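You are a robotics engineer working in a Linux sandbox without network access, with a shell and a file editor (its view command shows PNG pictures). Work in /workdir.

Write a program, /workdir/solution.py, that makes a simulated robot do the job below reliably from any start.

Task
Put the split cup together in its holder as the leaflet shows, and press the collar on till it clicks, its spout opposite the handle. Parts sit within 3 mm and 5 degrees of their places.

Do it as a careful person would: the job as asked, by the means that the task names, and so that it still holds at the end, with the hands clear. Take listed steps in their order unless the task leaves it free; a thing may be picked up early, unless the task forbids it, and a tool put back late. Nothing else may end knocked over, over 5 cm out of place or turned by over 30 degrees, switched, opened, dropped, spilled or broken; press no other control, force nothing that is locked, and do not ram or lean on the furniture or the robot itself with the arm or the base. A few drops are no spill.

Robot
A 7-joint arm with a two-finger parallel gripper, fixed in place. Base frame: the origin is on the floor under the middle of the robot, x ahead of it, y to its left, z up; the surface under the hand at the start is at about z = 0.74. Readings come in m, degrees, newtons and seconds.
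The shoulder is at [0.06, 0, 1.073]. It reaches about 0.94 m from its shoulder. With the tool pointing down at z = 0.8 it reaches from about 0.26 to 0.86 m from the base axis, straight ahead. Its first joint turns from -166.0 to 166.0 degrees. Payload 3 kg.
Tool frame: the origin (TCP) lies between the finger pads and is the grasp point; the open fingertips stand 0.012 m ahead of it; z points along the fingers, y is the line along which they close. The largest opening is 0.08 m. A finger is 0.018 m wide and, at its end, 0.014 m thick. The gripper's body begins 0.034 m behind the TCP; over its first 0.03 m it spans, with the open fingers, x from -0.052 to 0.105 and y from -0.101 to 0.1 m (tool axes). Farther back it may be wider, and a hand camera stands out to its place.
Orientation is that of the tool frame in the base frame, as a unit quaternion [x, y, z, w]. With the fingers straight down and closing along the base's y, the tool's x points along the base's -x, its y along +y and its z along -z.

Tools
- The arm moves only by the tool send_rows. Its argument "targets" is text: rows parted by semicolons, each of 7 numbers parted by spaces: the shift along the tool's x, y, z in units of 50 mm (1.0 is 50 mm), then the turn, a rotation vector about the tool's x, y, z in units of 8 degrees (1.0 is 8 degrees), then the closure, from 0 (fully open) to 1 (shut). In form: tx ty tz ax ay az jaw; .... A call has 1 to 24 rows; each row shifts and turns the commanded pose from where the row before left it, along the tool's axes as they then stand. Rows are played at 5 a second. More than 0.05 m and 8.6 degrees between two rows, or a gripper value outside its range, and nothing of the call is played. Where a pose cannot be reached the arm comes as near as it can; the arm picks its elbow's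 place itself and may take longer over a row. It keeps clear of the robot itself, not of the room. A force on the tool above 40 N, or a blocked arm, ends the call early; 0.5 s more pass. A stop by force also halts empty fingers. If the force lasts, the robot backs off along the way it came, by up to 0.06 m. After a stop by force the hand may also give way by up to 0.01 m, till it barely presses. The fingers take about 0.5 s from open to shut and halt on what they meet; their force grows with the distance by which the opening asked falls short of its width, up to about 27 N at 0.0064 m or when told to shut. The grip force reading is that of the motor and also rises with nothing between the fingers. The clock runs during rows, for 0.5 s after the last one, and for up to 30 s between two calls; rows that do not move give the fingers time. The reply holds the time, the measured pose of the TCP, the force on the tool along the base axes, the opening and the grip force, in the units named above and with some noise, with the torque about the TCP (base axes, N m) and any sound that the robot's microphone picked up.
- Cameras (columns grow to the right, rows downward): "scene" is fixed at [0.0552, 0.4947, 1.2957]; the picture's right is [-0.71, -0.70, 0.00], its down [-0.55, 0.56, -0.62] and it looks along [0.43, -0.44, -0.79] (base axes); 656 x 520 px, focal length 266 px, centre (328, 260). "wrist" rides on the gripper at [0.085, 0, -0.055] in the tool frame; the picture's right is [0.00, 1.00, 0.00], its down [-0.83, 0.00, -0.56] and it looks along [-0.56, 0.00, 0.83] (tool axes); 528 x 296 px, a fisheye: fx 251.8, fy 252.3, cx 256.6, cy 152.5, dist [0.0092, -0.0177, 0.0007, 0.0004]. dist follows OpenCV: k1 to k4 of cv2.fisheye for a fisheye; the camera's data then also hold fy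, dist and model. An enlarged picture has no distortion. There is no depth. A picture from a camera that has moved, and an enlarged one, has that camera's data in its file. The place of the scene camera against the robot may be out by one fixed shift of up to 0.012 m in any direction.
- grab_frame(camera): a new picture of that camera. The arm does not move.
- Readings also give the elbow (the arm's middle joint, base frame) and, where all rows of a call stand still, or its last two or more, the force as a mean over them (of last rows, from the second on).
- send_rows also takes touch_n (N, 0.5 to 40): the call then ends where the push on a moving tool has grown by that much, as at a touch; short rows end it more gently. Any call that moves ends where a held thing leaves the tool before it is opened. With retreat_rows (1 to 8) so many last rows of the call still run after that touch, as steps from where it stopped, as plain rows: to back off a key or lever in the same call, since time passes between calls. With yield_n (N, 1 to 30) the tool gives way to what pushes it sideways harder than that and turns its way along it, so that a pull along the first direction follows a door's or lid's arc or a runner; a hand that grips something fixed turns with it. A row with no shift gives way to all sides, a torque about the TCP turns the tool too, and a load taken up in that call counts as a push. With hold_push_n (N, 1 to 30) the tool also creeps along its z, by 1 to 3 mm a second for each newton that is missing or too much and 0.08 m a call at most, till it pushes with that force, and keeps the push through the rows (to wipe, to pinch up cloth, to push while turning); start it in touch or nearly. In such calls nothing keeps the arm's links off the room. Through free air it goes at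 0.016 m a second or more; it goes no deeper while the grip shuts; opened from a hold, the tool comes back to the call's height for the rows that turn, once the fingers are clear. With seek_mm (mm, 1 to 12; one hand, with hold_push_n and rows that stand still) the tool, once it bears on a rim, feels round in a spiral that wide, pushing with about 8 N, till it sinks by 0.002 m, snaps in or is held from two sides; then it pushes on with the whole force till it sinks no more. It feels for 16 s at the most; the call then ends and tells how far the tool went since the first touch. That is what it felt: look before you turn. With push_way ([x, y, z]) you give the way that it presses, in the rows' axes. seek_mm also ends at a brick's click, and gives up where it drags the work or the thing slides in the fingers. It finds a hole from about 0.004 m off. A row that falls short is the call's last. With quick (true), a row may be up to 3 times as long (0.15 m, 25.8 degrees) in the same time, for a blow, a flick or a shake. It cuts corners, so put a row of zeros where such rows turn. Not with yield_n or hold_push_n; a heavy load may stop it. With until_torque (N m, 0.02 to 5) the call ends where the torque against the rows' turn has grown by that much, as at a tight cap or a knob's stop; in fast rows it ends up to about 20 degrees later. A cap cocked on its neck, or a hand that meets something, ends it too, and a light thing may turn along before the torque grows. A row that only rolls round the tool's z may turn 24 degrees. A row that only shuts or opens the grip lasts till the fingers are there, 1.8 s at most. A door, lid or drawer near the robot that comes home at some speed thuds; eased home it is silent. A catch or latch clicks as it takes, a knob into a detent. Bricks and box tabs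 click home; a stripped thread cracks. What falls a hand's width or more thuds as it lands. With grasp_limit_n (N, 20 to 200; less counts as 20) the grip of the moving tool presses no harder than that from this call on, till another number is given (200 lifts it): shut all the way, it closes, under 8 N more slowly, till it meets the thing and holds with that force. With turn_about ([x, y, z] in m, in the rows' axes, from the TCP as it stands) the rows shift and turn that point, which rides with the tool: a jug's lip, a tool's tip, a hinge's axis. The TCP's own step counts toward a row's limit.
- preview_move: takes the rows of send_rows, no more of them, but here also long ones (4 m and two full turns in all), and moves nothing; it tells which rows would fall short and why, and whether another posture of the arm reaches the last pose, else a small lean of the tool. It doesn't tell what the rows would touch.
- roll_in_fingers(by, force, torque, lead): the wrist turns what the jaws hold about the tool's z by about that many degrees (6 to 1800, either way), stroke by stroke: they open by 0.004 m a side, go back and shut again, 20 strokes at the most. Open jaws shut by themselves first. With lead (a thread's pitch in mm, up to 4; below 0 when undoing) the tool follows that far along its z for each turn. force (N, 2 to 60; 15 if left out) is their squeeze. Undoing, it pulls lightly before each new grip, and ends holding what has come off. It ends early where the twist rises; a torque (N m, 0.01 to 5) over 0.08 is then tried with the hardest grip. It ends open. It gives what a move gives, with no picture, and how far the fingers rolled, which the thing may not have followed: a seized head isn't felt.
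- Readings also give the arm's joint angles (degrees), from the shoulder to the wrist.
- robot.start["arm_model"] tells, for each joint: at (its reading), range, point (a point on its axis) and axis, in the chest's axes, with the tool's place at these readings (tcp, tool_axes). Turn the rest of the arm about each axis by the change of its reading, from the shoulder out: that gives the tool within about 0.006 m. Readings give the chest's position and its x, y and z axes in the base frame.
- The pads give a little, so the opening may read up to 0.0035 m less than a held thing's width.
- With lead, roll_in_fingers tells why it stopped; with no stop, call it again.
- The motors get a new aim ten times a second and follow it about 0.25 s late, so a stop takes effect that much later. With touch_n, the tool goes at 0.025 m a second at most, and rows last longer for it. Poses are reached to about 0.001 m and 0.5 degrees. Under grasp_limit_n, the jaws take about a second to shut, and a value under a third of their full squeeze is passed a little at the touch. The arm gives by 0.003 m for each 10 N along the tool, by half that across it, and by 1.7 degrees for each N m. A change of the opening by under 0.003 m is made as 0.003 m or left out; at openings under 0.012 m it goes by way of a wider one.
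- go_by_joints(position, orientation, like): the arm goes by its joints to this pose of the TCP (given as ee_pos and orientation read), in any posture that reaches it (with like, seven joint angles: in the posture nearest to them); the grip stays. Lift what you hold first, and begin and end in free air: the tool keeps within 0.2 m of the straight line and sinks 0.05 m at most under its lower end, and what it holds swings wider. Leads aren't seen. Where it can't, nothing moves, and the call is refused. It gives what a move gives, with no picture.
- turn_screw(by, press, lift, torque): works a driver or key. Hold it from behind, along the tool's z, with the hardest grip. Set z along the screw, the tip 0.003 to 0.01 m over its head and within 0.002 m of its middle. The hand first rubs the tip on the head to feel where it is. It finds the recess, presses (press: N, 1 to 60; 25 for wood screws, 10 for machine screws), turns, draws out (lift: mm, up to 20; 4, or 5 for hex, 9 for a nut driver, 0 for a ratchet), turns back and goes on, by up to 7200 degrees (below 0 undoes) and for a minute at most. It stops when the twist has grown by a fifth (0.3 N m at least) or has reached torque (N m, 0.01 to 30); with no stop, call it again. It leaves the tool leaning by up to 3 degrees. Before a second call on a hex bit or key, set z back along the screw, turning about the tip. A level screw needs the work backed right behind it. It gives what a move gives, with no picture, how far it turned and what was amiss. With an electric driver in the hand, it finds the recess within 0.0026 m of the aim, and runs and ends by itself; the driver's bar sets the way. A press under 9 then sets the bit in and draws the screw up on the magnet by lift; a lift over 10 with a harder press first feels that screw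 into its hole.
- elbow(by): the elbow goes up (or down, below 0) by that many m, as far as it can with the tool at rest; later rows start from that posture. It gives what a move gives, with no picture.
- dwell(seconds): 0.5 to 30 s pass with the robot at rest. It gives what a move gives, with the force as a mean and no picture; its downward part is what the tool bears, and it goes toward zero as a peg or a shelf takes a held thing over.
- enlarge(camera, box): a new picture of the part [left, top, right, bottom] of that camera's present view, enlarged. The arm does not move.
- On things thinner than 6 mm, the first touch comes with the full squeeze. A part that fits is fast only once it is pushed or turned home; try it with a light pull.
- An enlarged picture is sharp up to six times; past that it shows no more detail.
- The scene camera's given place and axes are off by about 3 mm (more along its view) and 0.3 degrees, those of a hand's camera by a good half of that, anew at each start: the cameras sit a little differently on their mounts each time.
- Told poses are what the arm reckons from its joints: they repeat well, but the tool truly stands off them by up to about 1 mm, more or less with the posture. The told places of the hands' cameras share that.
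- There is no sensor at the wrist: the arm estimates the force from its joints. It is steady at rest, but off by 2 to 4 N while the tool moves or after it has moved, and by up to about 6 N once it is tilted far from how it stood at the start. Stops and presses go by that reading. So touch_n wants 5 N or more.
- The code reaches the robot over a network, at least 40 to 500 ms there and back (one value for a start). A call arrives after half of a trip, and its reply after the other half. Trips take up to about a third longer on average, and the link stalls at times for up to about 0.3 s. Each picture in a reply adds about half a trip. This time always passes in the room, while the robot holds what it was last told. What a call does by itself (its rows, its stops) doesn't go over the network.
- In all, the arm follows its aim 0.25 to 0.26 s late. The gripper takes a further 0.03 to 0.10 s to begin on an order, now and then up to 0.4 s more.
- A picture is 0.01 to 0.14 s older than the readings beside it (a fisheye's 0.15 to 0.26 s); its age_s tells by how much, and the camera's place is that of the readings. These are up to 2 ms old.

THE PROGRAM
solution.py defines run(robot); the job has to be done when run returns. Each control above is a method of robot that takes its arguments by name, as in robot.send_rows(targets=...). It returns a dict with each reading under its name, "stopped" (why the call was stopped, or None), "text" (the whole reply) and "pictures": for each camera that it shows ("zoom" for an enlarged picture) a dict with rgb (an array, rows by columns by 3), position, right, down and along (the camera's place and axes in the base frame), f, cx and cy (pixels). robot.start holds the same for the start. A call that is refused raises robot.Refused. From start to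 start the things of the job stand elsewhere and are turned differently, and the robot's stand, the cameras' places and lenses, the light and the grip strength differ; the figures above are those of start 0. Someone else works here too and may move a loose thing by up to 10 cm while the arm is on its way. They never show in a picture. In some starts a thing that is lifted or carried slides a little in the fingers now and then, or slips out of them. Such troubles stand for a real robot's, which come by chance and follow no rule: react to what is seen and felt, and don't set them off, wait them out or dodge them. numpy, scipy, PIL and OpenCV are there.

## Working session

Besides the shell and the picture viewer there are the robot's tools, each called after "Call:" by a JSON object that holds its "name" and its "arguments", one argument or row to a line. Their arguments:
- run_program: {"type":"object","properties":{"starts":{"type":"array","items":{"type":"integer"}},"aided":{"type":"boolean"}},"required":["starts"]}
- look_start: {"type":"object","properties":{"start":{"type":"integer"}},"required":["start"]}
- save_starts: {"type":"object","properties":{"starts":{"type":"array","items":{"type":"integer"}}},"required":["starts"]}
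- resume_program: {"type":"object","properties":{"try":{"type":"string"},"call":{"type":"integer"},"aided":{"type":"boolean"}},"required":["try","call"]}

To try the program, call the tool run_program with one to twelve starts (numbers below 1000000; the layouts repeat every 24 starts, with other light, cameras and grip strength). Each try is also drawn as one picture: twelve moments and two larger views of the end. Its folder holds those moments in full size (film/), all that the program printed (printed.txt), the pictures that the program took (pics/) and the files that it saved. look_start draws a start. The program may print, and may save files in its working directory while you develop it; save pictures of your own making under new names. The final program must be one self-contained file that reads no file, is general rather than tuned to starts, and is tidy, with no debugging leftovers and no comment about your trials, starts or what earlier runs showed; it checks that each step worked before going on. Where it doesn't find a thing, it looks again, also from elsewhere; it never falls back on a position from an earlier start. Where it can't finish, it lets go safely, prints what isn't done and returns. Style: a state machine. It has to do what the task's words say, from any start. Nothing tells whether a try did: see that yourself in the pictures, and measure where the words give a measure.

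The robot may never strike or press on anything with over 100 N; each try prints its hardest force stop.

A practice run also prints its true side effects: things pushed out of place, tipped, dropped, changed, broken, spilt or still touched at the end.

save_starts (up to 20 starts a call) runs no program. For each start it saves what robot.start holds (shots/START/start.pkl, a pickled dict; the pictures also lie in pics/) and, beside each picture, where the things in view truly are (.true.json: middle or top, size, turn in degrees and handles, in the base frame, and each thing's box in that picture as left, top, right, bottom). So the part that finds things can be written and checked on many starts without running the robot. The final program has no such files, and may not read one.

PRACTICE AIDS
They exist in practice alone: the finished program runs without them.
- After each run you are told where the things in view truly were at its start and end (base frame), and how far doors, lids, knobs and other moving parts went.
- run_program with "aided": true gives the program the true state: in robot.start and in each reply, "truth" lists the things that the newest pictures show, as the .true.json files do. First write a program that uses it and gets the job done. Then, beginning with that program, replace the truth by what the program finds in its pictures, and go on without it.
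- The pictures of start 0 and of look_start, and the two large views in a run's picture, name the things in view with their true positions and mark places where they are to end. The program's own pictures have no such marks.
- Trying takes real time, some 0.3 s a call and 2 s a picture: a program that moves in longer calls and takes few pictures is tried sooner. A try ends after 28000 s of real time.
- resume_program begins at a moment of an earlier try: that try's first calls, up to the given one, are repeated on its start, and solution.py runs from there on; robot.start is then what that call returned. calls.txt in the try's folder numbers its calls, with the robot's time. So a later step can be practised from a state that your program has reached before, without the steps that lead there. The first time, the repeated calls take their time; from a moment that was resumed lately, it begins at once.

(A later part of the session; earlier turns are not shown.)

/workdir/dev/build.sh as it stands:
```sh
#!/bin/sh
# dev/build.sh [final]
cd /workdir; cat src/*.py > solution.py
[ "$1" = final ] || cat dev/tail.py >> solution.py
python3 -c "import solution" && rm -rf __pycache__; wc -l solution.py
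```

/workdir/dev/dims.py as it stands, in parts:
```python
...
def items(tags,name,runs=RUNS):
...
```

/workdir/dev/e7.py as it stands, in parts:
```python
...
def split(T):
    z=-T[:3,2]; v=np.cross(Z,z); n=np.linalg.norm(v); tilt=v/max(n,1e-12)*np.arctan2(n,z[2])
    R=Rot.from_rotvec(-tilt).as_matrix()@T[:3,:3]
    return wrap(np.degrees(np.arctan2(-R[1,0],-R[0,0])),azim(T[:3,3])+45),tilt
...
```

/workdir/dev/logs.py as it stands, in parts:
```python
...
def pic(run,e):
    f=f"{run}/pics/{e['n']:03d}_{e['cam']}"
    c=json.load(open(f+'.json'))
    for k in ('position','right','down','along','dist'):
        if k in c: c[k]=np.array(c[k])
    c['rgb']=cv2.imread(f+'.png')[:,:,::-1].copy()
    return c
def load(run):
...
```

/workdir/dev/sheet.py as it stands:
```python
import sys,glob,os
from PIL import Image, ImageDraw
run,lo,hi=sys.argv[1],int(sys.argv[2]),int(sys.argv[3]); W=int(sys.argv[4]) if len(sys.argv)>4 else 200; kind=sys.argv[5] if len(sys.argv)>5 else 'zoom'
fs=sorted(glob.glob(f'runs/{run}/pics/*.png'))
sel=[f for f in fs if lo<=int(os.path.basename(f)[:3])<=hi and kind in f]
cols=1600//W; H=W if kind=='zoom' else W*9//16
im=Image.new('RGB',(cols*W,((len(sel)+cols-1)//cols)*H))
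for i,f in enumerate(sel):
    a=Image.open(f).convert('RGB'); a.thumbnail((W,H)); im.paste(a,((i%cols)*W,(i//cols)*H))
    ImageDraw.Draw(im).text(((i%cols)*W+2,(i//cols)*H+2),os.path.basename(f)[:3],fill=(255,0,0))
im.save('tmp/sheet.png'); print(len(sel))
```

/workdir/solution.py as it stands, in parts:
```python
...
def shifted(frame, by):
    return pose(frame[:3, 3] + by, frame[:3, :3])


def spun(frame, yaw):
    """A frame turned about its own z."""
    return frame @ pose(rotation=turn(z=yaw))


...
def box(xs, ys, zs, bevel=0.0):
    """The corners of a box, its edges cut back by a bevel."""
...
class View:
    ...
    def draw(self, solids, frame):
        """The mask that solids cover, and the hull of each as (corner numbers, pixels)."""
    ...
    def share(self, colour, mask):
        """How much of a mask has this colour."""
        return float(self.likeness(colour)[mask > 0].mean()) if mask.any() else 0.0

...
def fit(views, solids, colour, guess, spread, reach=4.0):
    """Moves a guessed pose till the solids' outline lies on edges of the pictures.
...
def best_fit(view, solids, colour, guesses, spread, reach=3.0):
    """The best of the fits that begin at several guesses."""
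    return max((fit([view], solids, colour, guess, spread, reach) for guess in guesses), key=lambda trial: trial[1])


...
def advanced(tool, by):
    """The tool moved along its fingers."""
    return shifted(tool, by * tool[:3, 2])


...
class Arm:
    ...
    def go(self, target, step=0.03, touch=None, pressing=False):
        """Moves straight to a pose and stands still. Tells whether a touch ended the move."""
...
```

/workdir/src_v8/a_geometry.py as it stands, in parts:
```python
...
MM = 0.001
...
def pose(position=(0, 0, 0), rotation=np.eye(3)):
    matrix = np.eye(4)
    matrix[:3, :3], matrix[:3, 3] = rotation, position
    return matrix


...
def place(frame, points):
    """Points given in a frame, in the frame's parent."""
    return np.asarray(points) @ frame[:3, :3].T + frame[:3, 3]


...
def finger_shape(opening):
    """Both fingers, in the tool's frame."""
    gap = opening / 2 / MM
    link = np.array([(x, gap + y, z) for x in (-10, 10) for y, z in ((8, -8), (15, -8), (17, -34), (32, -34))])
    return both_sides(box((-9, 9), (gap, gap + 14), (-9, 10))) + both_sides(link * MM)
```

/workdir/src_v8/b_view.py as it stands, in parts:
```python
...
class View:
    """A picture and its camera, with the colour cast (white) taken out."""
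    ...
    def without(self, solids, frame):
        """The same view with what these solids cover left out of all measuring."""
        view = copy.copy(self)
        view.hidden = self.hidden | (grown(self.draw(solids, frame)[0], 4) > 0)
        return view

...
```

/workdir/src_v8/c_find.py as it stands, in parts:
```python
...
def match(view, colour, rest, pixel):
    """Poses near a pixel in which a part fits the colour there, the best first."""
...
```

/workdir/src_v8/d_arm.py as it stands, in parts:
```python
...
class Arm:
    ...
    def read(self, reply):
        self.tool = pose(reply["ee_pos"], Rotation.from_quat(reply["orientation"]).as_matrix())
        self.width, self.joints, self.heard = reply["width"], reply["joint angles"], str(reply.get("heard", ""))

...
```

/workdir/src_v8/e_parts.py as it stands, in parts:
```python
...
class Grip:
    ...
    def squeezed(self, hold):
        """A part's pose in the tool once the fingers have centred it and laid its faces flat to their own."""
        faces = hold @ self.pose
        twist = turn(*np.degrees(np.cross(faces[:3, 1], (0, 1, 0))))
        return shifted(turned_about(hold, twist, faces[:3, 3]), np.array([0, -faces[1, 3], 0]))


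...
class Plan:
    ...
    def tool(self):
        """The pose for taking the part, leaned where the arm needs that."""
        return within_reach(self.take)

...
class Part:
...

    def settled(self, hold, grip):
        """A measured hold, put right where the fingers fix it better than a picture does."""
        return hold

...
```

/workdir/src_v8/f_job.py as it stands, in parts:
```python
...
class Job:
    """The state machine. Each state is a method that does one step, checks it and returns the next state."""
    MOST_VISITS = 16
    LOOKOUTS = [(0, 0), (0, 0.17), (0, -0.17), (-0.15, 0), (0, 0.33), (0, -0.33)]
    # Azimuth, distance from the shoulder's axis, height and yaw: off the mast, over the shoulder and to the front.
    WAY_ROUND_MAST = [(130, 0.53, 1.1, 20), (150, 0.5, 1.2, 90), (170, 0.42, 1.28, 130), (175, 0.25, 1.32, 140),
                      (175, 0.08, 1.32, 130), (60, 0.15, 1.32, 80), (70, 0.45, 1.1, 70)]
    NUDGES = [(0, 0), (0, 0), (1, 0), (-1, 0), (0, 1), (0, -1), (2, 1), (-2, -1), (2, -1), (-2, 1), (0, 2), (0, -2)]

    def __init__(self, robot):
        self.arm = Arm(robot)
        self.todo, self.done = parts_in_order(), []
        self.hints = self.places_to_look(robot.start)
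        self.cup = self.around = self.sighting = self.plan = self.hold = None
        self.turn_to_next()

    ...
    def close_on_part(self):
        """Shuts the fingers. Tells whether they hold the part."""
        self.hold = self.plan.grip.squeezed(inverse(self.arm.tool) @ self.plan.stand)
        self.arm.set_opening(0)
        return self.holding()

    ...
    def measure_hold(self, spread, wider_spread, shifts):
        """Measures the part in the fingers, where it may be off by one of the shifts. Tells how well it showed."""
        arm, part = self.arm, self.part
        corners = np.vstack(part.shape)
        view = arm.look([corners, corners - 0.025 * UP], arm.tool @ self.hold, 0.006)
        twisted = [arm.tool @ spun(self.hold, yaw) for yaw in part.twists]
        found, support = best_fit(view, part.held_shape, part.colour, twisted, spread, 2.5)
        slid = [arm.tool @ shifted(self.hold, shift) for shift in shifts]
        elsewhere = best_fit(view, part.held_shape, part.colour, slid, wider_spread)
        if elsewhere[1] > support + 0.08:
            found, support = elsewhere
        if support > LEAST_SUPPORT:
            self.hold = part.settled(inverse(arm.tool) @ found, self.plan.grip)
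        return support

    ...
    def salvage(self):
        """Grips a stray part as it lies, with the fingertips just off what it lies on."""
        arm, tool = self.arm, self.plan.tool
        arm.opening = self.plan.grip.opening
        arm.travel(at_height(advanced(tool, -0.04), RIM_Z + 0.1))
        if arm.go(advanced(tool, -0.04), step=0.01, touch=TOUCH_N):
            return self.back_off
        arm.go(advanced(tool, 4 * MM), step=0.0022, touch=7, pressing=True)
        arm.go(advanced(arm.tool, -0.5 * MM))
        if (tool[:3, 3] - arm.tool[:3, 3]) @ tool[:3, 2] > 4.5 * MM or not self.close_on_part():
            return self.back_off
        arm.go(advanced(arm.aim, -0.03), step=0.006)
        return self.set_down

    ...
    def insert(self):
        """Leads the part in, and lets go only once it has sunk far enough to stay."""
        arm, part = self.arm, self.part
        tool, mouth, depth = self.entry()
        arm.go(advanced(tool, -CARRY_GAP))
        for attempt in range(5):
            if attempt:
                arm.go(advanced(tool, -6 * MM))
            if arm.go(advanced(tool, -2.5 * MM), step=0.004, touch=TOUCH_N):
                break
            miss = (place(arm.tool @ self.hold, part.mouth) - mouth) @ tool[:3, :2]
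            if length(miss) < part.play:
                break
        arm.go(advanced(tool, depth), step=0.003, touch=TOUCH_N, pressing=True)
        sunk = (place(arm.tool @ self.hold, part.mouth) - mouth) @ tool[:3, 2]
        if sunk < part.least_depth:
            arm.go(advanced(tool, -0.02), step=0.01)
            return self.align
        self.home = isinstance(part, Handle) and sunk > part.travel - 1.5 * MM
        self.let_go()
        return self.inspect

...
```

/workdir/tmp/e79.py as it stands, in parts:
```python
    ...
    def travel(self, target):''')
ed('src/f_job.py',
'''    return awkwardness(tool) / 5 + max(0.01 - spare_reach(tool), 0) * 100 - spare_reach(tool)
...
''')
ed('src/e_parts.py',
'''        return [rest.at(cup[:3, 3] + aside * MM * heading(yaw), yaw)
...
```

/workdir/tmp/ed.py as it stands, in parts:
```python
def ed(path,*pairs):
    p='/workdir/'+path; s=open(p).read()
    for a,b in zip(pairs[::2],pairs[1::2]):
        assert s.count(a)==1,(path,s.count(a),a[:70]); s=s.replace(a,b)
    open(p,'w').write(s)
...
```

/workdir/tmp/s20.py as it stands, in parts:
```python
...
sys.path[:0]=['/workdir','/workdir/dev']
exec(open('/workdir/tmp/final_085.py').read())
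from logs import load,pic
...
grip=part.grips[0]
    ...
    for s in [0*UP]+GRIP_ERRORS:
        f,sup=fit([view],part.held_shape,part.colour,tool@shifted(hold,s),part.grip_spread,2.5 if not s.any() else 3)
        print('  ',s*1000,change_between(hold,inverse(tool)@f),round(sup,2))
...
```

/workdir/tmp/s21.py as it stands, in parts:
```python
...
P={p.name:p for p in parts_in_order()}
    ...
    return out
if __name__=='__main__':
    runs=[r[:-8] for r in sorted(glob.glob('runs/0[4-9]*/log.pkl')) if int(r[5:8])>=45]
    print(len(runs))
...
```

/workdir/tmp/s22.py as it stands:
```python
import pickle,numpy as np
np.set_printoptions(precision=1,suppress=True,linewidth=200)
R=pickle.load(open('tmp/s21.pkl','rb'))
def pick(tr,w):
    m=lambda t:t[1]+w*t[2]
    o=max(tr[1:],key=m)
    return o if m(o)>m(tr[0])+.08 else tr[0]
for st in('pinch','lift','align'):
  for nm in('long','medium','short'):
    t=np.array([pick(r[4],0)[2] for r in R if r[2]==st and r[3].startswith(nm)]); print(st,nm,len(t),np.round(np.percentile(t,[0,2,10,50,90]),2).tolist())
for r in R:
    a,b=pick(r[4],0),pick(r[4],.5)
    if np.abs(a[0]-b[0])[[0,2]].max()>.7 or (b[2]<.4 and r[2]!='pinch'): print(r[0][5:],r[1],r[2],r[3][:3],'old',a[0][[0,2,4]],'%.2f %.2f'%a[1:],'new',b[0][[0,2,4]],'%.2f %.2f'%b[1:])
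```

```bash
cd /workdir && cat >> tmp/s22.py <<'E'
print('---- blend')
def pick2(tr):
    m=lambda t:(2*t[1]+t[2])/3
    o=max(tr[1:],key=m); t=o if m(o)>m(tr[0])+.08 else tr[0]
    return t,m(t)
for r in R:
    a=pick(r[4],0); b,m=pick2(r[4])
    if (a[1]>.45)!=(m>.45) or (r[2]=='pinch' and (a[1]>.25)!=(m>.25)) or (m>.45 and np.abs(a[0]-b[0])[[0,2]].max()>.5): print(r[0][5:],r[1],r[2],r[3][:3],'old',a[0][[0,2,4]],'%.2f %.2f'%a[1:],'new',b[0][[0,2,4]],'%.2f'%m)
E
python3 tmp/s22.py | sed -n '/---- blend/,$p'; cat tmp/ed.py
python3 - <<'E'
import glob,re,collections
C=collections.Counter(); H=collections.defaultdict(list)
for f in sorted(glob.glob('/workdir/runs/0[5-9]*/out.txt')):
    n=0;prev=None
    for l in open(f).read().splitlines():
        m=re.match(r'(\w+) (.*)#(\d+) t',l)
        if m:
            state,part=m.group(1),m.group(2).strip()
            if state=='pinch': 
                if n: C[(prev[-7:],n)]+=1
                n=0; prev=part
            if state=='insert': n+=1
            continue
        s=l.strip()
        if s.startswith('mouth') and 'touch' in s: H[part[-7:]].append(eval(s[6:s.index(']')+1])[2])
    if n: C[(prev[-7:],n)]+=1
print(sorted(C.items())); print(sorted(H['divider']))
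E
```

```text
---- blend
045_start1 29 pinch lon old [-0.9 -0.   0. ] 0.45 0.84 new [-0.9 -0.   0. ] 0.58
045_start10 36 align lon old [  0.  -11.4   0. ] 0.18 1.00 new [  0.  -11.4   0. ] 0.45
048_start148 38 align lon old [-0.  -2.7 -0. ] 0.80 0.97 new [-0.   0.1 -0. ] 0.80
048_start149 40 pinch lon old [-0.5 -0.   0. ] 0.44 0.66 new [-0.5 -0.   0. ] 0.51
054_start14 86 align med old [ 0.  -0.1  0. ] 0.57 -0.00 new [ 0.  -0.1  0. ] 0.38
054_start17 162 pinch sho old [5.5 0.  0. ] 0.42 0.15 new [ 1.1 -0.   0. ] 0.55
060_start176 121 align lon old [-0.6 -2.1  0. ] 0.72 0.89 new [ 0.  -0.4  0. ] 0.71
061_start176 75 align lon old [-0.3 -1.1 -0. ] 0.74 0.79 new [ 0.  -0.2  0. ] 0.72
079_start31 58 pinch med old [ 0.3  0.  -0. ] 0.49 0.00 new [ 0.3  0.  -0. ] 0.33
082_start50 60 pinch lon old [-2.4 -0.  -0. ] 0.68 0.40 new [ 0.9 -2.  -0. ] 0.82
082_start50 64 lift lon old [ -7.5 -18.    0. ] 0.78 0.00 new [-0. -0. -0.] 0.45
def ed(path,*pairs):
    p='/workdir/'+path; s=open(p).read()
    for a,b in zip(pairs[::2],pairs[1::2]):
        assert s.count(a)==1,(path,s.count(a),a[:70]); s=s.replace(a,b)
    open(p,'w').write(s)
def between(path,a,b,new):
    p='/workdir/'+path; s=open(p).read(); assert s.count(a)==1,(path,s.count(a),a); i=s.index(a); j=s.index(b,i+1) if b else len(s)
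    open(p,'w').write(s[:i]+new+s[j:])
[(('collar', 1), 111), (('collar', 2), 2), (('collar', 8), 1), (('divider', 1), 558), (('divider', 2), 2), (('divider', 3), 2), (('divider', 15), 1), (('handle', 1), 107), (('handle', 2), 4)]
[-9.9, -5.8, -4.4, -2.7, -2.3, -1.3, -0.8, -0.8, -0.7, -0.6, -0.5, -0.3, -0.3, -0.3, -0.3, -0.2, -0.2, -0.2, -0.1, -0.1, -0.0, 0.0, 0.2, 20.0]
```

```bash
cd /workdir/tmp && python3 - <<'E'
from ed import ed
ed('src/e_parts.py',
'''    def settled(self, hold, grip):
        """A measured hold, put right''','''    def fit_held(self, view, guess, spread, reach):
        """The part's pose between the fingers, and how well the picture bears it out."""
        return fit([view], self.held_shape, self.colour, guess, spread, reach)

    def settled(self, hold, grip):
        """A measured hold, put right''',
'''    def settled(self, hold, grip):
        return grip.squeezed(hold)
''','''    def fit_held(self, view, guess, spread, reach):
        """Its long edges look alike wherever it is held, so its colour also has to end at its lower corner."""
        found, support = super().fit_held(view, guess, spread, reach)
        within, beyond = (view.draw([box((self.size / 2,), (-1, 1), zs)], found)[0] for zs in ((5, 9), (-5, -1)))
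        return found, (2 * support + view.share(self.colour, within) - view.share(self.colour, beyond)) / 3

    def settled(self, hold, grip):
        return grip.squeezed(hold)
''')
ed('src/f_job.py',
'''        twisted = [arm.tool @ spun(self.hold, yaw) for yaw in part.twists]
        found, support = best_fit(view, part.held_shape, part.colour, twisted, spread, 2.5)
        slid = [arm.tool @ shifted(self.hold, shift) for shift in shifts]
        elsewhere = best_fit(view, part.held_shape, part.colour, slid, wider_spread)
''','''        twisted = [part.fit_held(view, arm.tool @ spun(self.hold, yaw), spread, 2.5) for yaw in part.twists]
        slid = [part.fit_held(view, arm.tool @ shifted(self.hold, shift), wider_spread, 3) for shift in shifts]
        (found, support), elsewhere = (max(fits, key=lambda one: one[1]) for fits in (twisted, slid))
''',
'''(0, 1), (0, -1), (2, 1), (-2, -1), (2, -1), (-2, 1), (0, 2), (0, -2)]''','''(0, 1), (0, -1), (0, 0), (2, 1), (-2, -1), (2, -1), (-2, 1), (0, 0)]''',
'''        """Leads the part in, and lets go only once it has sunk far enough to stay."""''',
'''        """Leads the part in, and lets go only once it has sunk far enough to stay. After six jams it is taken anew."""''',
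'''            arm.go(advanced(tool, -0.02), step=0.01)
            return self.align
''','''            arm.go(advanced(tool, -0.02), step=0.01)
            return self.align if self.visits[self.insert] % 6 else self.put_back
''')
E
cd /workdir
dev/build.sh final; awk 'length>120' solution.py
sed -e "s#/workdir/tmp/final_085.py#/workdir/solution.py#" -e "s#fit(\[view\],part.held_shape,part.colour,#part.fit_held(view,#" tmp/s20.py > tmp/s23.py; python3 tmp/s23.py | sed -n '7,12p'
dev/resume.sh 090_start4109 50 >/dev/null; tail -5 solution.py | cut -c1-150; sed -i "s/p.astray=p.name==.*/p.astray=p.name=='long divider'/" solution.py; echo "Job.MOST_VISITS=4" >> solution.py
```

```text
1727 solution.py
29 tool [0.   0.56 0.79] 179.5015320280085
   [0. 0. 0.] [-1.32  0.21  0.   -0.01 -0.    0.12] 0.57
   [-7.  0.  0.] [-4.09  0.37 -0.    0.25  0.01  0.39] 0.56
   [-3.  0.  0.] [-1.34  0.21 -0.   -0.02  0.    0.11] 0.57
   [3. 0. 0.] [-1.32  0.23  0.    0.01 -0.01  0.12] 0.57
   [7. 0. 0.] [-1.3   0.2   0.   -0.02 -0.01  0.11] 0.56
def _ready(self):
    self.cup=np.array([[0.9999995605602716, -0.0009374856070731157, 0.0, 0.15439854940451483], [0.0009374856070731157, 0.9999995605602716, 0.0, 0.5873
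    for p in self.todo: p.astray=p.name=='medium divider'
    return self.inspect
Job.get_ready=_ready
```

Call:
{"name": "resume_program", "arguments": {
  "try": "087_start4109",
  "call": 40,
  "aided": true
}}

```text
start 4109: the program ran to its end; ended at 577 s after 286 calls; force stops 0; side effects: none; picture: runs/091_start4109/film.png
truly, at the start (base frame, m): short divider middle [0.003, 0.524, 0.775], turned 0.0 degrees; medium divider middle [0.003, 0.428, 0.775], turned 0.0 degrees; long divider middle [0.004, 0.556, 0.775], turned 0.0 degrees; medium divider middle [0.003, 0.492, 0.775], turned 0.0 degrees; short divider middle [0.003, 0.46, 0.775], turned 0.0 degrees; slide-in handle middle [0.198, 0.479, 0.756], turned 177.0 degrees; spout collar middle [0.36, 0.595, 0.752], turned 44.0 degrees; pouring strainer middle [-0.245, 0.427, 0.757], turned 0.0 degrees; drip tray middle [-0.245, 0.602, 0.747], turned 0.0 degrees; slotted block middle [0.003, 0.492, 0.751], turned 0.0 degrees; small white canvas middle [-0.465, 0.497, 0.748], turned 0.0 degrees; cork block middle [-0.465, 0.647, 0.75], turned 0.0 degrees; canvas leaflet middle [-0.34, 0.866, 0.873], turned 0.0 degrees
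truly, at the end (base frame, m): short divider middle [0.155, 0.621, 0.779], turned -180.0 degrees; medium divider middle [0.155, 0.571, 0.779], turned 0.0 degrees; long divider middle [0.155, 0.587, 0.779], turned 0.0 degrees; medium divider middle [0.155, 0.604, 0.779], turned 180.0 degrees; short divider middle [0.155, 0.554, 0.779], turned 0.0 degrees; slide-in handle middle [0.232, 0.588, 0.782], turned 0.0 degrees; spout collar middle [0.151, 0.587, 0.812], turned -1.0 degrees; split cup body middle [0.159, 0.587, 0.777], turned 0.0 degrees; slotted block middle [0.003, 0.494, 0.751], turned 0.0 degrees; split cup leaflet middle [0.158, 0.872, 0.873], turned -9.0 degrees
Done: the dividers and the handle are in their seats, and the collar has clicked. END t577 calls 286
```

```bash
cd /workdir && dev/build.sh final; cat runs/091_start4109/out.txt | cut -c1-200 | head -50
```

```text
1727 solution.py
inspect long divider #0 t0
   cup [154.8, 587.8] -0.09 mount [0.3, 1.5, -0.7]
find long divider #2 t62
search long divider #2 t62
   sight t88 n39 [154.0, 589.0, 781.0] -68.0 0.67
size_up long divider #10 t77 Q [35.8, 29.1, 45.7, 114.8, -28.3, 47.8, -83.1]
   plan [-50.0, 5.0, 29.0] w 0.058 tilt 2.0 goal [167.0, 600.0, 810.0]
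salvage long divider #11 t77 Q [35.8, 29.1, 45.7, 114.8, -28.3, 47.8, -83.1]
   touch [-0.3, -0.3, -9.3] [0.2, -1.3, 1.6]
back_off long divider #15 t100
find long divider #18 t103
search long divider #18 t103
   sight t90 n38 [154.0, 590.0, 781.0] -68.0 0.72
size_up long divider #27 t118 Q [23.8, 38.1, 60.0, 113.8, -42.1, 53.1, -75.2]
   plan [-50.0, 5.0, 29.0] w 0.058 tilt 2.0 goal [167.0, 600.0, 810.0]
salvage long divider #28 t118 Q [23.8, 38.1, 60.0, 113.8, -42.1, 53.1, -75.2]
   touch [0.4, 0.3, -8.8] [0.0, -0.8, 2.0]
back_off long divider #32 t142 Q [29.6, 61.7, 63.0, 102.8, -64.5, 62.5, -173.1]
find long divider #35 t146 Q [28.0, 58.6, 66.1, 103.4, -61.4, 64.9, -174.1]
search long divider #35 t146 Q [28.0, 58.6, 66.1, 103.4, -61.4, 64.9, -174.1]
   sight t91 n38 [153.0, 589.0, 781.0] -68.0 0.69
size_up long divider #46 t170
   plan [-50.0, 5.0, 29.0] w 0.058 tilt 2.0 goal [167.0, 600.0, 810.0]
salvage long divider #47 t170
   touch [-0.0, -0.0, -8.9] [0.2, -1.4, 2.3]
back_off long divider #51 t193
find long divider #54 t196
search long divider #54 t196
   sight t90 n38 [154.0, 589.0, 781.0] -69.0 0.73
size_up long divider #63 t211
   plan [-50.0, 5.0, 29.0] w 0.058 tilt 2.0 goal [167.0, 600.0, 810.0]
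salvage long divider #64 t211
   touch [0.4, -0.2, -8.4] [-0.9, -0.7, 1.1]
set_down long divider #70 t238 Q [36.3, 47.4, 52.6, 105.1, -47.4, 54.3, -180.3]
   touch [-4.8, 0.0, -4.7] [2.5, -2.1, 1.2]
scoop long divider #78 t258 Q [9.9, 44.5, 57.2, 126.4, 11.5, 17.6, -90.4]
stand_up long divider #85 t271
pinch long divider #90 t280
   hold [-1.9, 0.0, 0.8, 0.0, 0.0, 0.0] w 0.0024 sup 0.73 ov 30.8
lift long divider #92 t281
   hold [-1.9, 0.0, 0.9, 0.0, 0.0, 0.0] w 0.0024 sup 0.76 ov 30.9
align long divider #95 t284
   hold [-1.9, 0.0, 0.4, 0.0, 0.0, 0.0] w 0.0024 sup 0.8 ov 30.4
insert long divider #98 t286
   mouth [-0.5, 0.3, 2.0]  [-0.0, 0.0, 0.1]
   mouth [0.1, -0.5, 2.8]  [-0.0, 0.0, 0.1]
   mouth [0.2, -0.2, -25.1]  [0.0, 0.0, -0.0]
inspect long divider #106 t299
   cup [155.3, 587.1] -0.25 mount [0.3, 1.5, -0.7]
find medium divider #109 t301
```

```bash
cd /workdir && cat > tmp/s24.py <<'E'
exec(open('/workdir/tmp/s21.py').read().split("def tip")[0])
V=[((5,9),(-5,-1)),((4,8),(-2,2)),((4,7),(-1,2)),((4.5,8),(-2,1.5))]
def tips(part,view,frame):
    return [np.subtract(*[view.share(part.colour,view.draw([box((part.size/2,),(-1,1),zs)],frame)[0]) for zs in v]) for v in V]
def one(run):
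    with contextlib.redirect_stdout(io.StringIO()) as b: L=load(run)
    if b.getvalue(): return []
    out=[]; last=None
    for e in L:
        st,name=e['tag'].split(' ',1) if ' ' in e['tag'] else (e['tag'],'')
        first=e['tag']!=last; last=e['tag']
        if st not in('pinch','lift') or 'divider' not in name or not first or e['hold'] is None or e['cam']!='zoom': continue
        part=P[name]; tool=pose(e['p'],e['R'])
        view=View(pic(run,e),e['white'],place(tool,e['mount'])).without(finger_shape(e['width']),tool)
        f,s=fit([view],part.held_shape,part.colour,tool@e['hold'],part.grip_spread,2.5)
        if s>.55: out.append([tips(part,view,f@pose((dx*MM,0,0))) for dx in (0,-1.5,1.5,-3,3)])
    return out
if __name__=='__main__':
    runs=[r[:-8] for r in sorted(glob.glob('runs/0[4-9]*/log.pkl')) if int(r[5:8])>=45][::2]
    with Pool() as p: R=np.array(sum(p.map(one,runs,1),[]))
    np.set_printoptions(precision=2,suppress=True)
    for k,v in enumerate(V): print(v,'right p2,p10,p50',np.percentile(R[:,0,k],[2,10,50]),'off p50',np.percentile(R[:,1:,k],50,axis=0),'p95',np.percentile(R[:,1:,k],95,axis=0))
E
OMP_NUM_THREADS=1 OPENBLAS_NUM_THREADS=1 python3 tmp/s24.py
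```

```text
((5, 9), (-5, -1)) right p2,p10,p50 [0.6  0.86 0.98] off p50 [0.99 0.62 0.38 0.  ] p95 [1.   0.96 0.63 0.39]
((4, 8), (-2, 2)) right p2,p10,p50 [0.55 0.8  0.96] off p50 [0.42 0.42 0.01 0.  ] p95 [0.58 0.74 0.09 0.15]
((4, 7), (-1, 2)) right p2,p10,p50 [0.51 0.78 0.95] off p50 [0.26 0.28 0.   0.  ] p95 [0.46 0.66 0.08 0.06]
((4.5, 8), (-2, 1.5)) right p2,p10,p50 [0.6  0.83 0.96] off p50 [0.47 0.48 0.01 0.  ] p95 [0.65 0.82 0.09 0.17]
```

```bash
cd /workdir/tmp && python3 - <<'E'
from ed import ed
ed('src/e_parts.py','for zs in ((5, 9), (-5, -1)))','for zs in ((4.5, 8), (-2, 1.5)))')
ed('src/f_job.py',
'''        if (tool[:3, 3] - arm.tool[:3, 3]) @ tool[:3, 2] > 4.5 * MM or not self.close_on_part():
''','''        shortfall = (tool[:3, 3] - arm.tool[:3, 3]) @ tool[:3, 2]
        if shortfall > (7 if self.failed_grips else 4.5) * MM or not self.close_on_part():
''')
E
cd /workdir; dev/build.sh final; awk 'length>120' solution.py; python3 tmp/s23.py | sed -n '7,12p'; dev/build.sh
```

```text
1728 solution.py
29 tool [0.   0.56 0.79] 179.5015320280085
   [0. 0. 0.] [-1.32  0.21  0.   -0.01 -0.    0.12] 0.57
   [-7.  0.  0.] [-4.09  0.37 -0.    0.25  0.01  0.39] 0.44
   [-3.  0.  0.] [-1.34  0.21 -0.   -0.02  0.    0.11] 0.57
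   [3. 0. 0.] [-1.32  0.23  0.    0.01 -0.01  0.12] 0.57
   [7. 0. 0.] [-1.3   0.2   0.   -0.02 -0.01  0.11] 0.56
1795 solution.py
```

Call:
{"name": "run_program", "arguments": {
  "starts": [11324,10299,424,425,426,427,428,429,430,431,432,433],
  "aided": false
}}

```text
start 11324: the program ran to its end; ended at 470 s after 247 calls; force stops 0; side effects: none; picture: runs/092_start11324/film.png
truly, at the start (base frame, m): short divider middle [-0.006, 0.709, 0.775], turned 6.0 degrees; medium divider middle [0.004, 0.613, 0.775], turned 6.0 degrees; long divider middle [-0.01, 0.741, 0.775], turned 6.0 degrees; medium divider middle [-0.003, 0.677, 0.775], turned 6.0 degrees; short divider middle [0.001, 0.645, 0.775], turned 6.0 degrees; slide-in handle middle [0.183, 0.517, 0.756], turned 23.0 degrees; spout collar middle [0.322, 0.69, 0.752], turned 166.0 degrees; split cup body middle [0.159, 0.687, 0.777], turned 0.0 degrees
truly, at the end (base frame, m): short divider middle [0.155, 0.722, 0.779], turned -180.0 degrees; medium divider middle [0.155, 0.704, 0.779], turned -180.0 degrees; long divider middle [0.155, 0.687, 0.779], turned -179.0 degrees; medium divider middle [0.154, 0.67, 0.779], turned -180.0 degrees; short divider middle [0.155, 0.653, 0.779], turned -179.0 degrees; slide-in handle middle [0.231, 0.688, 0.782], turned 0.0 degrees; spout collar middle [0.151, 0.687, 0.812], turned 0.0 degrees; split cup body middle [0.159, 0.687, 0.777], turned 0.0 degrees; slotted block middle [-0.003, 0.677, 0.751], turned 6.0 degrees; split cup leaflet middle [0.172, 0.963, 0.873], turned 14.0 degrees
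Done: the dividers and the handle are in their seats, and the collar has clicked. END t470 calls 247

start 10299: the program ran to its end; ended at 389 s after 211 calls; force stops 0; side effects: none; picture: runs/092_start10299/film.png
truly, at the start (base frame, m): short divider middle [0.44, 0.585, 0.775], turned -22.0 degrees; medium divider middle [0.403, 0.497, 0.775], turned -22.0 degrees; long divider middle [0.452, 0.615, 0.775], turned -22.0 degrees; medium divider middle [0.428, 0.556, 0.775], turned -22.0 degrees; short divider middle [0.415, 0.526, 0.775], turned -22.0 degrees; slide-in handle middle [0.516, 0.192, 0.756], turned -122.0 degrees; spout collar middle [0.707, 0.307, 0.752], turned -117.0 degrees; split cup body middle [0.563, 0.409, 0.777], turned -45.0 degrees; slotted block middle [0.428, 0.556, 0.751], turned -22.0 degrees
truly, at the end (base frame, m): short divider middle [0.584, 0.436, 0.779], turned 135.0 degrees; medium divider middle [0.572, 0.424, 0.779], turned 136.0 degrees; long divider middle [0.56, 0.412, 0.779], turned 136.0 degrees; medium divider middle [0.548, 0.4, 0.779], turned 135.0 degrees; short divider middle [0.536, 0.389, 0.779], turned 135.0 degrees; slide-in handle middle [0.615, 0.358, 0.782], turned -44.0 degrees; spout collar middle [0.557, 0.415, 0.812], turned -45.0 degrees; split cup body middle [0.563, 0.409, 0.777], turned -44.0 degrees; split cup leaflet middle [0.713, 0.599, 0.873], turned -41.0 degrees; slotted block middle [0.428, 0.556, 0.751], turned -22.0 degrees
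Done: the dividers and the handle are in their seats, and the collar has clicked. END t389 calls 211

start 424: the program ran to its end; ended at 402 s after 204 calls; force stops 0; side effects: none; picture: runs/092_start424/film.png
truly, at the start (base frame, m): short divider middle [0.797, 0.129, 0.775], turned -96.0 degrees; medium divider middle [0.702, 0.139, 0.775], turned -96.0 degrees; long divider middle [0.829, 0.125, 0.775], turned -96.0 degrees; medium divider middle [0.765, 0.132, 0.775], turned -96.0 degrees; short divider middle [0.733, 0.135, 0.775], turned -96.0 degrees; slide-in handle middle [0.603, 0.112, 0.756], turned 52.0 degrees; spout collar middle [0.883, -0.226, 0.752], turned 66.0 degrees; split cup body middle [0.787, -0.059, 0.777], turned -90.0 degrees
truly, at the end (base frame, m): short divider middle [0.822, -0.055, 0.779], turned -90.0 degrees; medium divider middle [0.804, -0.055, 0.779], turned -90.0 degrees; long divider middle [0.787, -0.055, 0.779], turned -90.0 degrees; medium divider middle [0.77, -0.055, 0.779], turned -90.0 degrees; short divider middle [0.753, -0.055, 0.779], turned -90.0 degrees; slide-in handle middle [0.788, -0.132, 0.782], turned -90.0 degrees; spout collar middle [0.787, -0.051, 0.812], turned -90.0 degrees; split cup body middle [0.787, -0.059, 0.777], turned -90.0 degrees; slotted block middle [0.766, 0.132, 0.751], turned -96.0 degrees; split cup leaflet middle [1.085, -0.062, 0.873], turned -93.0 degrees
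Done: the dividers and the handle are in their seats, and the collar has clicked. END t402 calls 204

start 425: the program ran to its end; ended at 304 s after 196 calls; force stops 0; side effects: none; picture: runs/092_start425/film.png
truly, at the start (base frame, m): short divider middle [0.375, 0.523, 0.775], turned -46.0 degrees; medium divider middle [0.306, 0.456, 0.775], turned -46.0 degrees; long divider middle [0.398, 0.545, 0.775], turned -46.0 degrees; medium divider middle [0.352, 0.501, 0.775], turned -46.0 degrees; short divider middle [0.329, 0.478, 0.775], turned -46.0 degrees; slide-in handle middle [0.539, 0.519, 0.756], turned 96.0 degrees; spout collar middle [0.606, 0.3, 0.752], turned -104.0 degrees; pouring strainer middle [0.093, 0.581, 0.757], turned -45.0 degrees
truly, at the end (base frame, m): short divider middle [0.514, 0.436, 0.779], turned -45.0 degrees; medium divider middle [0.501, 0.424, 0.779], turned -45.0 degrees; long divider middle [0.49, 0.412, 0.779], turned -45.0 degrees; medium divider middle [0.478, 0.399, 0.779], turned -46.0 degrees; short divider middle [0.466, 0.387, 0.779], turned -46.0 degrees; slide-in handle middle [0.544, 0.357, 0.782], turned -45.0 degrees; spout collar middle [0.487, 0.414, 0.812], turned -45.0 degrees; split cup body middle [0.493, 0.409, 0.777], turned -45.0 degrees; slotted block middle [0.353, 0.501, 0.751], turned -46.0 degrees; split cup leaflet middle [0.7, 0.62, 0.873], turned -37.0 degrees
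Done: the dividers and the handle are in their seats, and the collar has clicked. END t304 calls 196

start 426: the program ran to its end; ended at 742 s after 413 calls; force stops 0; side effects: none; picture: runs/092_start426/film.png
truly, at the start (base frame, m): short divider middle [0.428, 0.51, 0.775], turned -15.0 degrees; medium divider middle [0.404, 0.417, 0.775], turned -15.0 degrees; long divider middle [0.437, 0.541, 0.775], turned -15.0 degrees; medium divider middle [0.42, 0.479, 0.775], turned -15.0 degrees; short divider middle [0.412, 0.448, 0.775], turned -15.0 degrees; slide-in handle middle [0.501, 0.218, 0.756], turned 145.0 degrees; spout collar middle [0.728, 0.251, 0.752], turned -94.0 degrees; split cup body middle [0.598, 0.373, 0.777], turned -45.0 degrees
truly, at the end (base frame, m): short divider middle [0.428, 0.51, 0.775], turned -15.0 degrees; medium divider middle [0.404, 0.417, 0.775], turned -15.0 degrees; long divider middle [0.597, 0.361, 0.799], turned -137.0 degrees; medium divider middle [0.42, 0.479, 0.775], turned -15.0 degrees; short divider middle [0.412, 0.448, 0.775], turned -15.0 degrees; slide-in handle middle [0.501, 0.218, 0.756], turned 145.0 degrees; spout collar middle [0.728, 0.251, 0.752], turned -94.0 degrees; split cup body middle [0.598, 0.373, 0.777], turned -45.0 degrees; slotted block middle [0.42, 0.479, 0.751], turned -15.0 degrees
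Not done: long divider, medium divider, medium divider, short divider, short divider, handle, collar END t742 calls 413

start 427: the program ran to its end; ended at 332 s after 198 calls; force stops 0; side effects: none; picture: runs/092_start427/film.png
truly, at the start (base frame, m): short divider middle [0.435, 0.555, 0.775], turned -34.0 degrees; medium divider middle [0.382, 0.475, 0.775], turned -34.0 degrees; long divider middle [0.452, 0.582, 0.775], turned -34.0 degrees; medium divider middle [0.417, 0.528, 0.775], turned -34.0 degrees; short divider middle [0.399, 0.502, 0.775], turned -34.0 degrees; slide-in handle middle [0.528, 0.128, 0.756], turned -60.0 degrees; spout collar middle [0.672, 0.242, 0.752], turned 77.0 degrees; split cup body middle [0.528, 0.373, 0.777], turned -45.0 degrees
truly, at the end (base frame, m): short divider middle [0.549, 0.4, 0.779], turned 135.0 degrees; medium divider middle [0.537, 0.388, 0.779], turned 135.0 degrees; long divider middle [0.525, 0.376, 0.779], turned 136.0 degrees; medium divider middle [0.513, 0.363, 0.779], turned 135.0 degrees; short divider middle [0.501, 0.351, 0.779], turned 136.0 degrees; slide-in handle middle [0.579, 0.322, 0.782], turned -45.0 degrees; spout collar middle [0.522, 0.379, 0.812], turned -45.0 degrees; split cup body middle [0.528, 0.373, 0.777], turned -45.0 degrees; slotted block middle [0.417, 0.528, 0.751], turned -33.0 degrees; split cup leaflet middle [0.71, 0.588, 0.873], turned -38.0 degrees
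Done: the dividers and the handle are in their seats, and the collar has clicked. END t332 calls 198

start 428: the program ran to its end; ended at 8 s after 7 calls; force stops 0; side effects: none; picture: runs/092_start428/film.png
truly, at the start (base frame, m): short divider middle [-0.006, 0.709, 0.775], turned 6.0 degrees; medium divider middle [0.004, 0.613, 0.775], turned 6.0 degrees; long divider middle [-0.01, 0.741, 0.775], turned 6.0 degrees; medium divider middle [-0.003, 0.677, 0.775], turned 6.0 degrees; short divider middle [0.001, 0.645, 0.775], turned 6.0 degrees; slide-in handle middle [0.183, 0.517, 0.756], turned 23.0 degrees; spout collar middle [0.322, 0.69, 0.752], turned 166.0 degrees; split cup body middle [0.159, 0.687, 0.777], turned 0.0 degrees
truly, at the end (base frame, m): short divider middle [-0.006, 0.709, 0.775], turned 6.0 degrees; medium divider middle [0.004, 0.613, 0.775], turned 6.0 degrees; long divider middle [-0.01, 0.741, 0.775], turned 6.0 degrees; medium divider middle [-0.003, 0.677, 0.775], turned 6.0 degrees; short divider middle [0.001, 0.645, 0.775], turned 6.0 degrees; slide-in handle middle [0.183, 0.517, 0.756], turned 23.0 degrees; spout collar middle [0.322, 0.69, 0.752], turned 166.0 degrees
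Not done: long divider, medium divider, medium divider, short divider, short divider, handle, collar END t8 calls 7

start 429: the program ran to its end; ended at 366 s after 206 calls; force stops 0; side effects: none; picture: runs/092_start429/film.png
truly, at the start (base frame, m): short divider middle [0.403, 0.579, 0.775], turned -43.0 degrees; medium divider middle [0.337, 0.51, 0.775], turned -43.0 degrees; long divider middle [0.425, 0.603, 0.775], turned -43.0 degrees; medium divider middle [0.381, 0.556, 0.775], turned -43.0 degrees; short divider middle [0.359, 0.533, 0.775], turned -43.0 degrees; slide-in handle middle [0.375, 0.36, 0.756], turned -123.0 degrees; spout collar middle [0.66, 0.295, 0.752], turned -150.0 degrees; split cup body middle [0.492, 0.408, 0.777], turned -45.0 degrees; slotted block middle [0.381, 0.556, 0.751], turned -43.0 degrees; pouring strainer middle [0.093, 0.581, 0.757], turned -45.0 degrees
truly, at the end (base frame, m): short divider middle [0.466, 0.388, 0.779], turned -45.0 degrees; medium divider middle [0.502, 0.424, 0.779], turned -45.0 degrees; long divider middle [0.49, 0.412, 0.779], turned -45.0 degrees; medium divider middle [0.478, 0.4, 0.779], turned -45.0 degrees; short divider middle [0.514, 0.436, 0.779], turned -45.0 degrees; slide-in handle middle [0.544, 0.357, 0.782], turned -45.0 degrees; spout collar middle [0.487, 0.415, 0.812], turned -45.0 degrees; split cup body middle [0.493, 0.409, 0.777], turned -45.0 degrees; slotted block middle [0.382, 0.557, 0.751], turned -44.0 degrees; split cup leaflet middle [0.675, 0.604, 0.873], turned -53.0 degrees
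Done: the dividers and the handle are in their seats, and the collar has clicked. END t366 calls 206

start 430: the program ran to its end; ended at 304 s after 189 calls; force stops 0; side effects: none; picture: runs/092_start430/film.png
truly, at the start (base frame, m): short divider middle [0.382, 0.447, 0.775], turned -21.0 degrees; medium divider middle [0.349, 0.357, 0.775], turned -21.0 degrees; long divider middle [0.394, 0.477, 0.775], turned -21.0 degrees; medium divider middle [0.371, 0.417, 0.775], turned -21.0 degrees; short divider middle [0.36, 0.387, 0.775], turned -21.0 degrees; slide-in handle middle [0.468, 0.209, 0.756], turned -5.0 degrees; spout collar middle [0.633, 0.244, 0.752], turned 60.0 degrees; split cup body middle [0.528, 0.373, 0.777], turned -45.0 degrees; slotted block middle [0.371, 0.417, 0.751], turned -21.0 degrees
truly, at the end (base frame, m): short divider middle [0.5, 0.353, 0.779], turned 134.0 degrees; medium divider middle [0.537, 0.388, 0.779], turned 134.0 degrees; long divider middle [0.525, 0.377, 0.779], turned 134.0 degrees; medium divider middle [0.513, 0.365, 0.779], turned 134.0 degrees; short divider middle [0.549, 0.401, 0.779], turned 134.0 degrees; slide-in handle middle [0.579, 0.322, 0.782], turned -46.0 degrees; spout collar middle [0.522, 0.379, 0.812], turned -45.0 degrees; split cup body middle [0.528, 0.374, 0.777], turned -46.0 degrees; slotted block middle [0.371, 0.417, 0.751], turned -21.0 degrees; split cup leaflet middle [0.744, 0.549, 0.873], turned -31.0 degrees
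Done: the dividers and the handle are in their seats, and the collar has clicked. END t304 calls 189

start 431: the program ran to its end; ended at 314 s after 196 calls; force stops 0; side effects: none; picture: runs/092_start431/film.png
truly, at the start (base frame, m): short divider middle [0.019, 0.709, 0.775], turned 29.0 degrees; medium divider middle [0.065, 0.624, 0.775], turned 29.0 degrees; long divider middle [0.004, 0.737, 0.775], turned 29.0 degrees; medium divider middle [0.035, 0.681, 0.775], turned 29.0 degrees; short divider middle [0.05, 0.653, 0.775], turned 29.0 degrees; slide-in handle middle [0.393, 0.503, 0.756], turned -64.0 degrees; spout collar middle [0.376, 0.697, 0.752], turned -161.0 degrees
truly, at the end (base frame, m): short divider middle [0.205, 0.671, 0.779], turned 180.0 degrees; medium divider middle [0.205, 0.655, 0.779], turned -180.0 degrees; long divider middle [0.205, 0.638, 0.779], turned -180.0 degrees; medium divider middle [0.206, 0.621, 0.779], turned -180.0 degrees; short divider middle [0.205, 0.604, 0.779], turned 180.0 degrees; slide-in handle middle [0.281, 0.638, 0.782], turned 0.0 degrees; spout collar middle [0.201, 0.637, 0.812], turned 1.0 degrees; split cup body middle [0.209, 0.637, 0.777], turned 0.0 degrees; slotted block middle [0.035, 0.68, 0.751], turned 28.0 degrees; split cup leaflet middle [0.184, 0.934, 0.873], turned -5.0 degrees
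Done: the dividers and the handle are in their seats, and the collar has clicked. END t314 calls 196

start 432: the program ran to its end; ended at 342 s after 192 calls; force stops 0; side effects: none; picture: runs/092_start432/film.png
truly, at the start (base frame, m): short divider middle [0.355, 0.499, 0.775], turned -53.0 degrees; medium divider middle [0.279, 0.44, 0.775], turned -53.0 degrees; long divider middle [0.381, 0.518, 0.775], turned -53.0 degrees; medium divider middle [0.33, 0.479, 0.775], turned -53.0 degrees; short divider middle [0.305, 0.46, 0.775], turned -53.0 degrees; slide-in handle middle [0.503, 0.244, 0.756], turned -30.0 degrees; spout collar middle [0.593, 0.287, 0.752], turned -47.0 degrees; slotted block middle [0.33, 0.479, 0.751], turned -53.0 degrees; split cup body middle [0.457, 0.373, 0.777], turned -45.0 degrees; pouring strainer middle [0.058, 0.546, 0.757], turned -45.0 degrees; drip tray middle [0.182, 0.67, 0.747], turned -45.0 degrees
truly, at the end (base frame, m): short divider middle [0.431, 0.352, 0.779], turned -45.0 degrees; medium divider middle [0.467, 0.388, 0.779], turned -45.0 degrees; long divider middle [0.454, 0.376, 0.779], turned -45.0 degrees; medium divider middle [0.442, 0.364, 0.779], turned -45.0 degrees; short divider middle [0.478, 0.401, 0.779], turned -45.0 degrees; slide-in handle middle [0.508, 0.322, 0.782], turned -45.0 degrees; spout collar middle [0.452, 0.379, 0.812], turned -45.0 degrees; split cup body middle [0.457, 0.373, 0.777], turned -45.0 degrees; slotted block middle [0.333, 0.481, 0.751], turned -53.0 degrees; split cup leaflet middle [0.648, 0.547, 0.873], turned -39.0 degrees
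Done: the dividers and the handle are in their seats, and the collar has clicked. END t342 calls 192

start 433: the program ran to its end; ended at 334 s after 209 calls; force stops 0; side effects: none; picture: runs/092_start433/film.png
truly, at the start (base frame, m): short divider middle [0.018, 0.774, 0.775], turned -9.0 degrees; medium divider middle [0.003, 0.679, 0.775], turned -9.0 degrees; long divider middle [0.023, 0.805, 0.775], turned -9.0 degrees; medium divider middle [0.013, 0.742, 0.775], turned -9.0 degrees; short divider middle [0.008, 0.711, 0.775], turned -9.0 degrees; slide-in handle middle [0.329, 0.603, 0.756], turned 172.0 degrees; spout collar middle [0.383, 0.771, 0.752], turned -176.0 degrees; pouring strainer middle [-0.195, 0.627, 0.757], turned 0.0 degrees
truly, at the end (base frame, m): short divider middle [0.206, 0.754, 0.779], turned 1.0 degrees; medium divider middle [0.205, 0.805, 0.779], turned 1.0 degrees; long divider middle [0.205, 0.788, 0.779], turned 1.0 degrees; medium divider middle [0.205, 0.771, 0.779], turned 1.0 degrees; short divider middle [0.204, 0.821, 0.779], turned 1.0 degrees; slide-in handle middle [0.282, 0.789, 0.782], turned 1.0 degrees; spout collar middle [0.201, 0.787, 0.812], turned 1.0 degrees; split cup body middle [0.209, 0.788, 0.777], turned 1.0 degrees; split cup leaflet middle [0.215, 1.03, 0.873], turned 15.0 degrees; slotted block middle [0.013, 0.742, 0.751], turned -9.0 degrees
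Done: the dividers and the handle are in their seats, and the collar has clicked. END t334 calls 209
```

```bash
cd /workdir && dev/build.sh final; python3 dev/sum.py 092 6 | cut -c1-420
```

```text
1728 solution.py
424 OK t402  | med/lift#77 slid -14.6
425 OK t304  | lon/pinch#22 sup 0.48
426 FAIL Not done: long divider, medium divider, medium divider, short divider, short div t742  lon:sG.faglAR.f?f?f?f?f?f?f?f?f?f?f?f?f?f?f?X | lon/align#26 STOP stopped in row 23: the held thing left the tool; the commanded po
427 OK t332 
428 FAIL Not done: long divider, medium divider, medium divider, short divider, short div t8 ca lon:sRsRsRsRsRsRsRsX
429 OK t366  col:faaglAI.P.
430 OK t304  | sho/pinch#91 sup 0.54
431 OK t314 
432 OK t342  | sho/lift#115 slid -8.3
433 OK t334  han:faglAI.H.
10299 OK t389  col:fagbfaglAI.P. | han/lift#139 slid -13.9
11324 OK t470  han:faglR.f?ZVS?aglAI. | han/lift#152 STOP stopped in row 4: the held thing left the tool; the commanded pos | han/salvage#166 touch [-0.5, 0.1, -3.9] [0.1, 0.9, 0.9]
```

```bash
cd /workdir; cut -c1-330 runs/092_start428/out.txt | head -12; echo ...; sed -n '17,34p' runs/092_start426/out.txt | cut -c1-200; python3 dev/sheet.py 092_start426 30 62 300
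```

```text
get_ready long divider #0 t0
survey long divider #0 t0
recover long divider #1 t3
survey long divider #1 t3
recover long divider #2 t4
survey long divider #2 t4
recover long divider #3 t5
survey long divider #3 t5
recover long divider #4 t6
survey long divider #4 t6
recover long divider #5 t6
survey long divider #5 t6
...
align long divider #26 t37
   STOP stopped in row 23: the held thing left the tool; the commanded pose is now the measured one [0.5953, 0.3768, 0.8828] [-1.8, -0.2, 0.9]
recover long divider #27 t42
inspect long divider #28 t43 Q [-4.1, 41.2, 45.1, 101.3, -35.7, 53.0, -79.0]
   cup [595.6, 375.9] -44.92 mount [1.2, -0.0, -0.7]
find long divider #30 t44 Q [-8.2, 38.3, 46.0, 105.2, -34.6, 51.6, -81.3]
search long divider #30 t44 Q [-8.2, 38.3, 46.0, 105.2, -34.6, 51.6, -81.3]
   sight t90 n82 [597.0, 362.0, 799.0] 43.0 0.4
find long divider #45 t79
search long divider #57 t96
   sight t90 n81 [598.0, 362.0, 799.0] 42.0 0.39
find long divider #71 t126
search long divider #83 t143
   sight t90 n90 [592.0, 357.0, 799.0] -18.0 0.37
find long divider #97 t172
search long divider #110 t193
   sight t90 n99 [586.0, 351.0, 799.0] -137.0 0.36
find long divider #124 t223
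5
```

View /workdir/tmp/sheet.png

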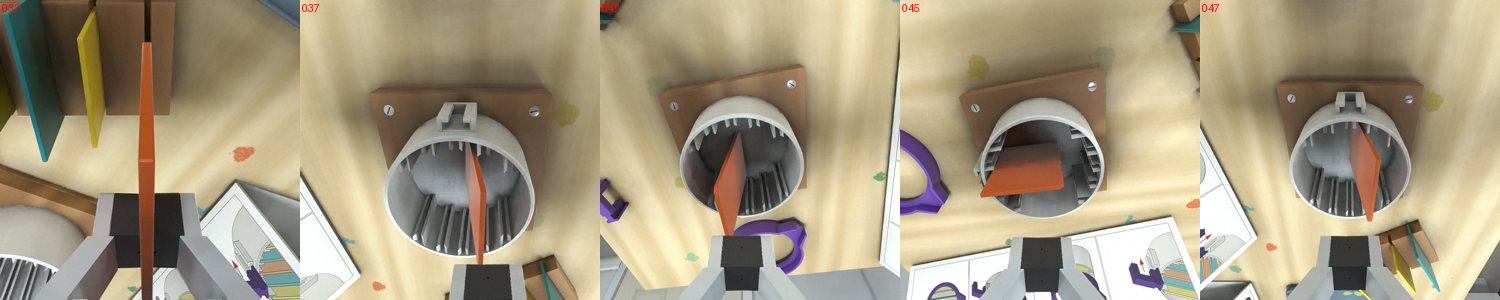

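Call:
{"name": "look_start", "arguments": {
  "start": 428
}}

```text
time: 0.0
ee_pos: [0.2273, 0.3771, 1.031]
orientation: [0.0, 1.0, 0.0, -0.001]
contact_force: [0.0, 0.0, 0.0]
torque: [0.0, 0.0, 0.0]
width: 0.0799
grip_force: 0.1
joint angles: [65.1, -20.6, 0.9, 146.7, 0.4, 54.0, 65.7]
elbow: [0.0448, -0.0301, 1.398]
chest position: [-0.0, -0.0002, 1.0729]
chest axes: [[1.0, 0.0004, 0.0], [-0.0004, 1.0, 0.0], [0.0, 0.0, 1.0]]
pictures: runs/093_start428/pics/000_scene.png, runs/093_start428/pics/000_wrist.png
```

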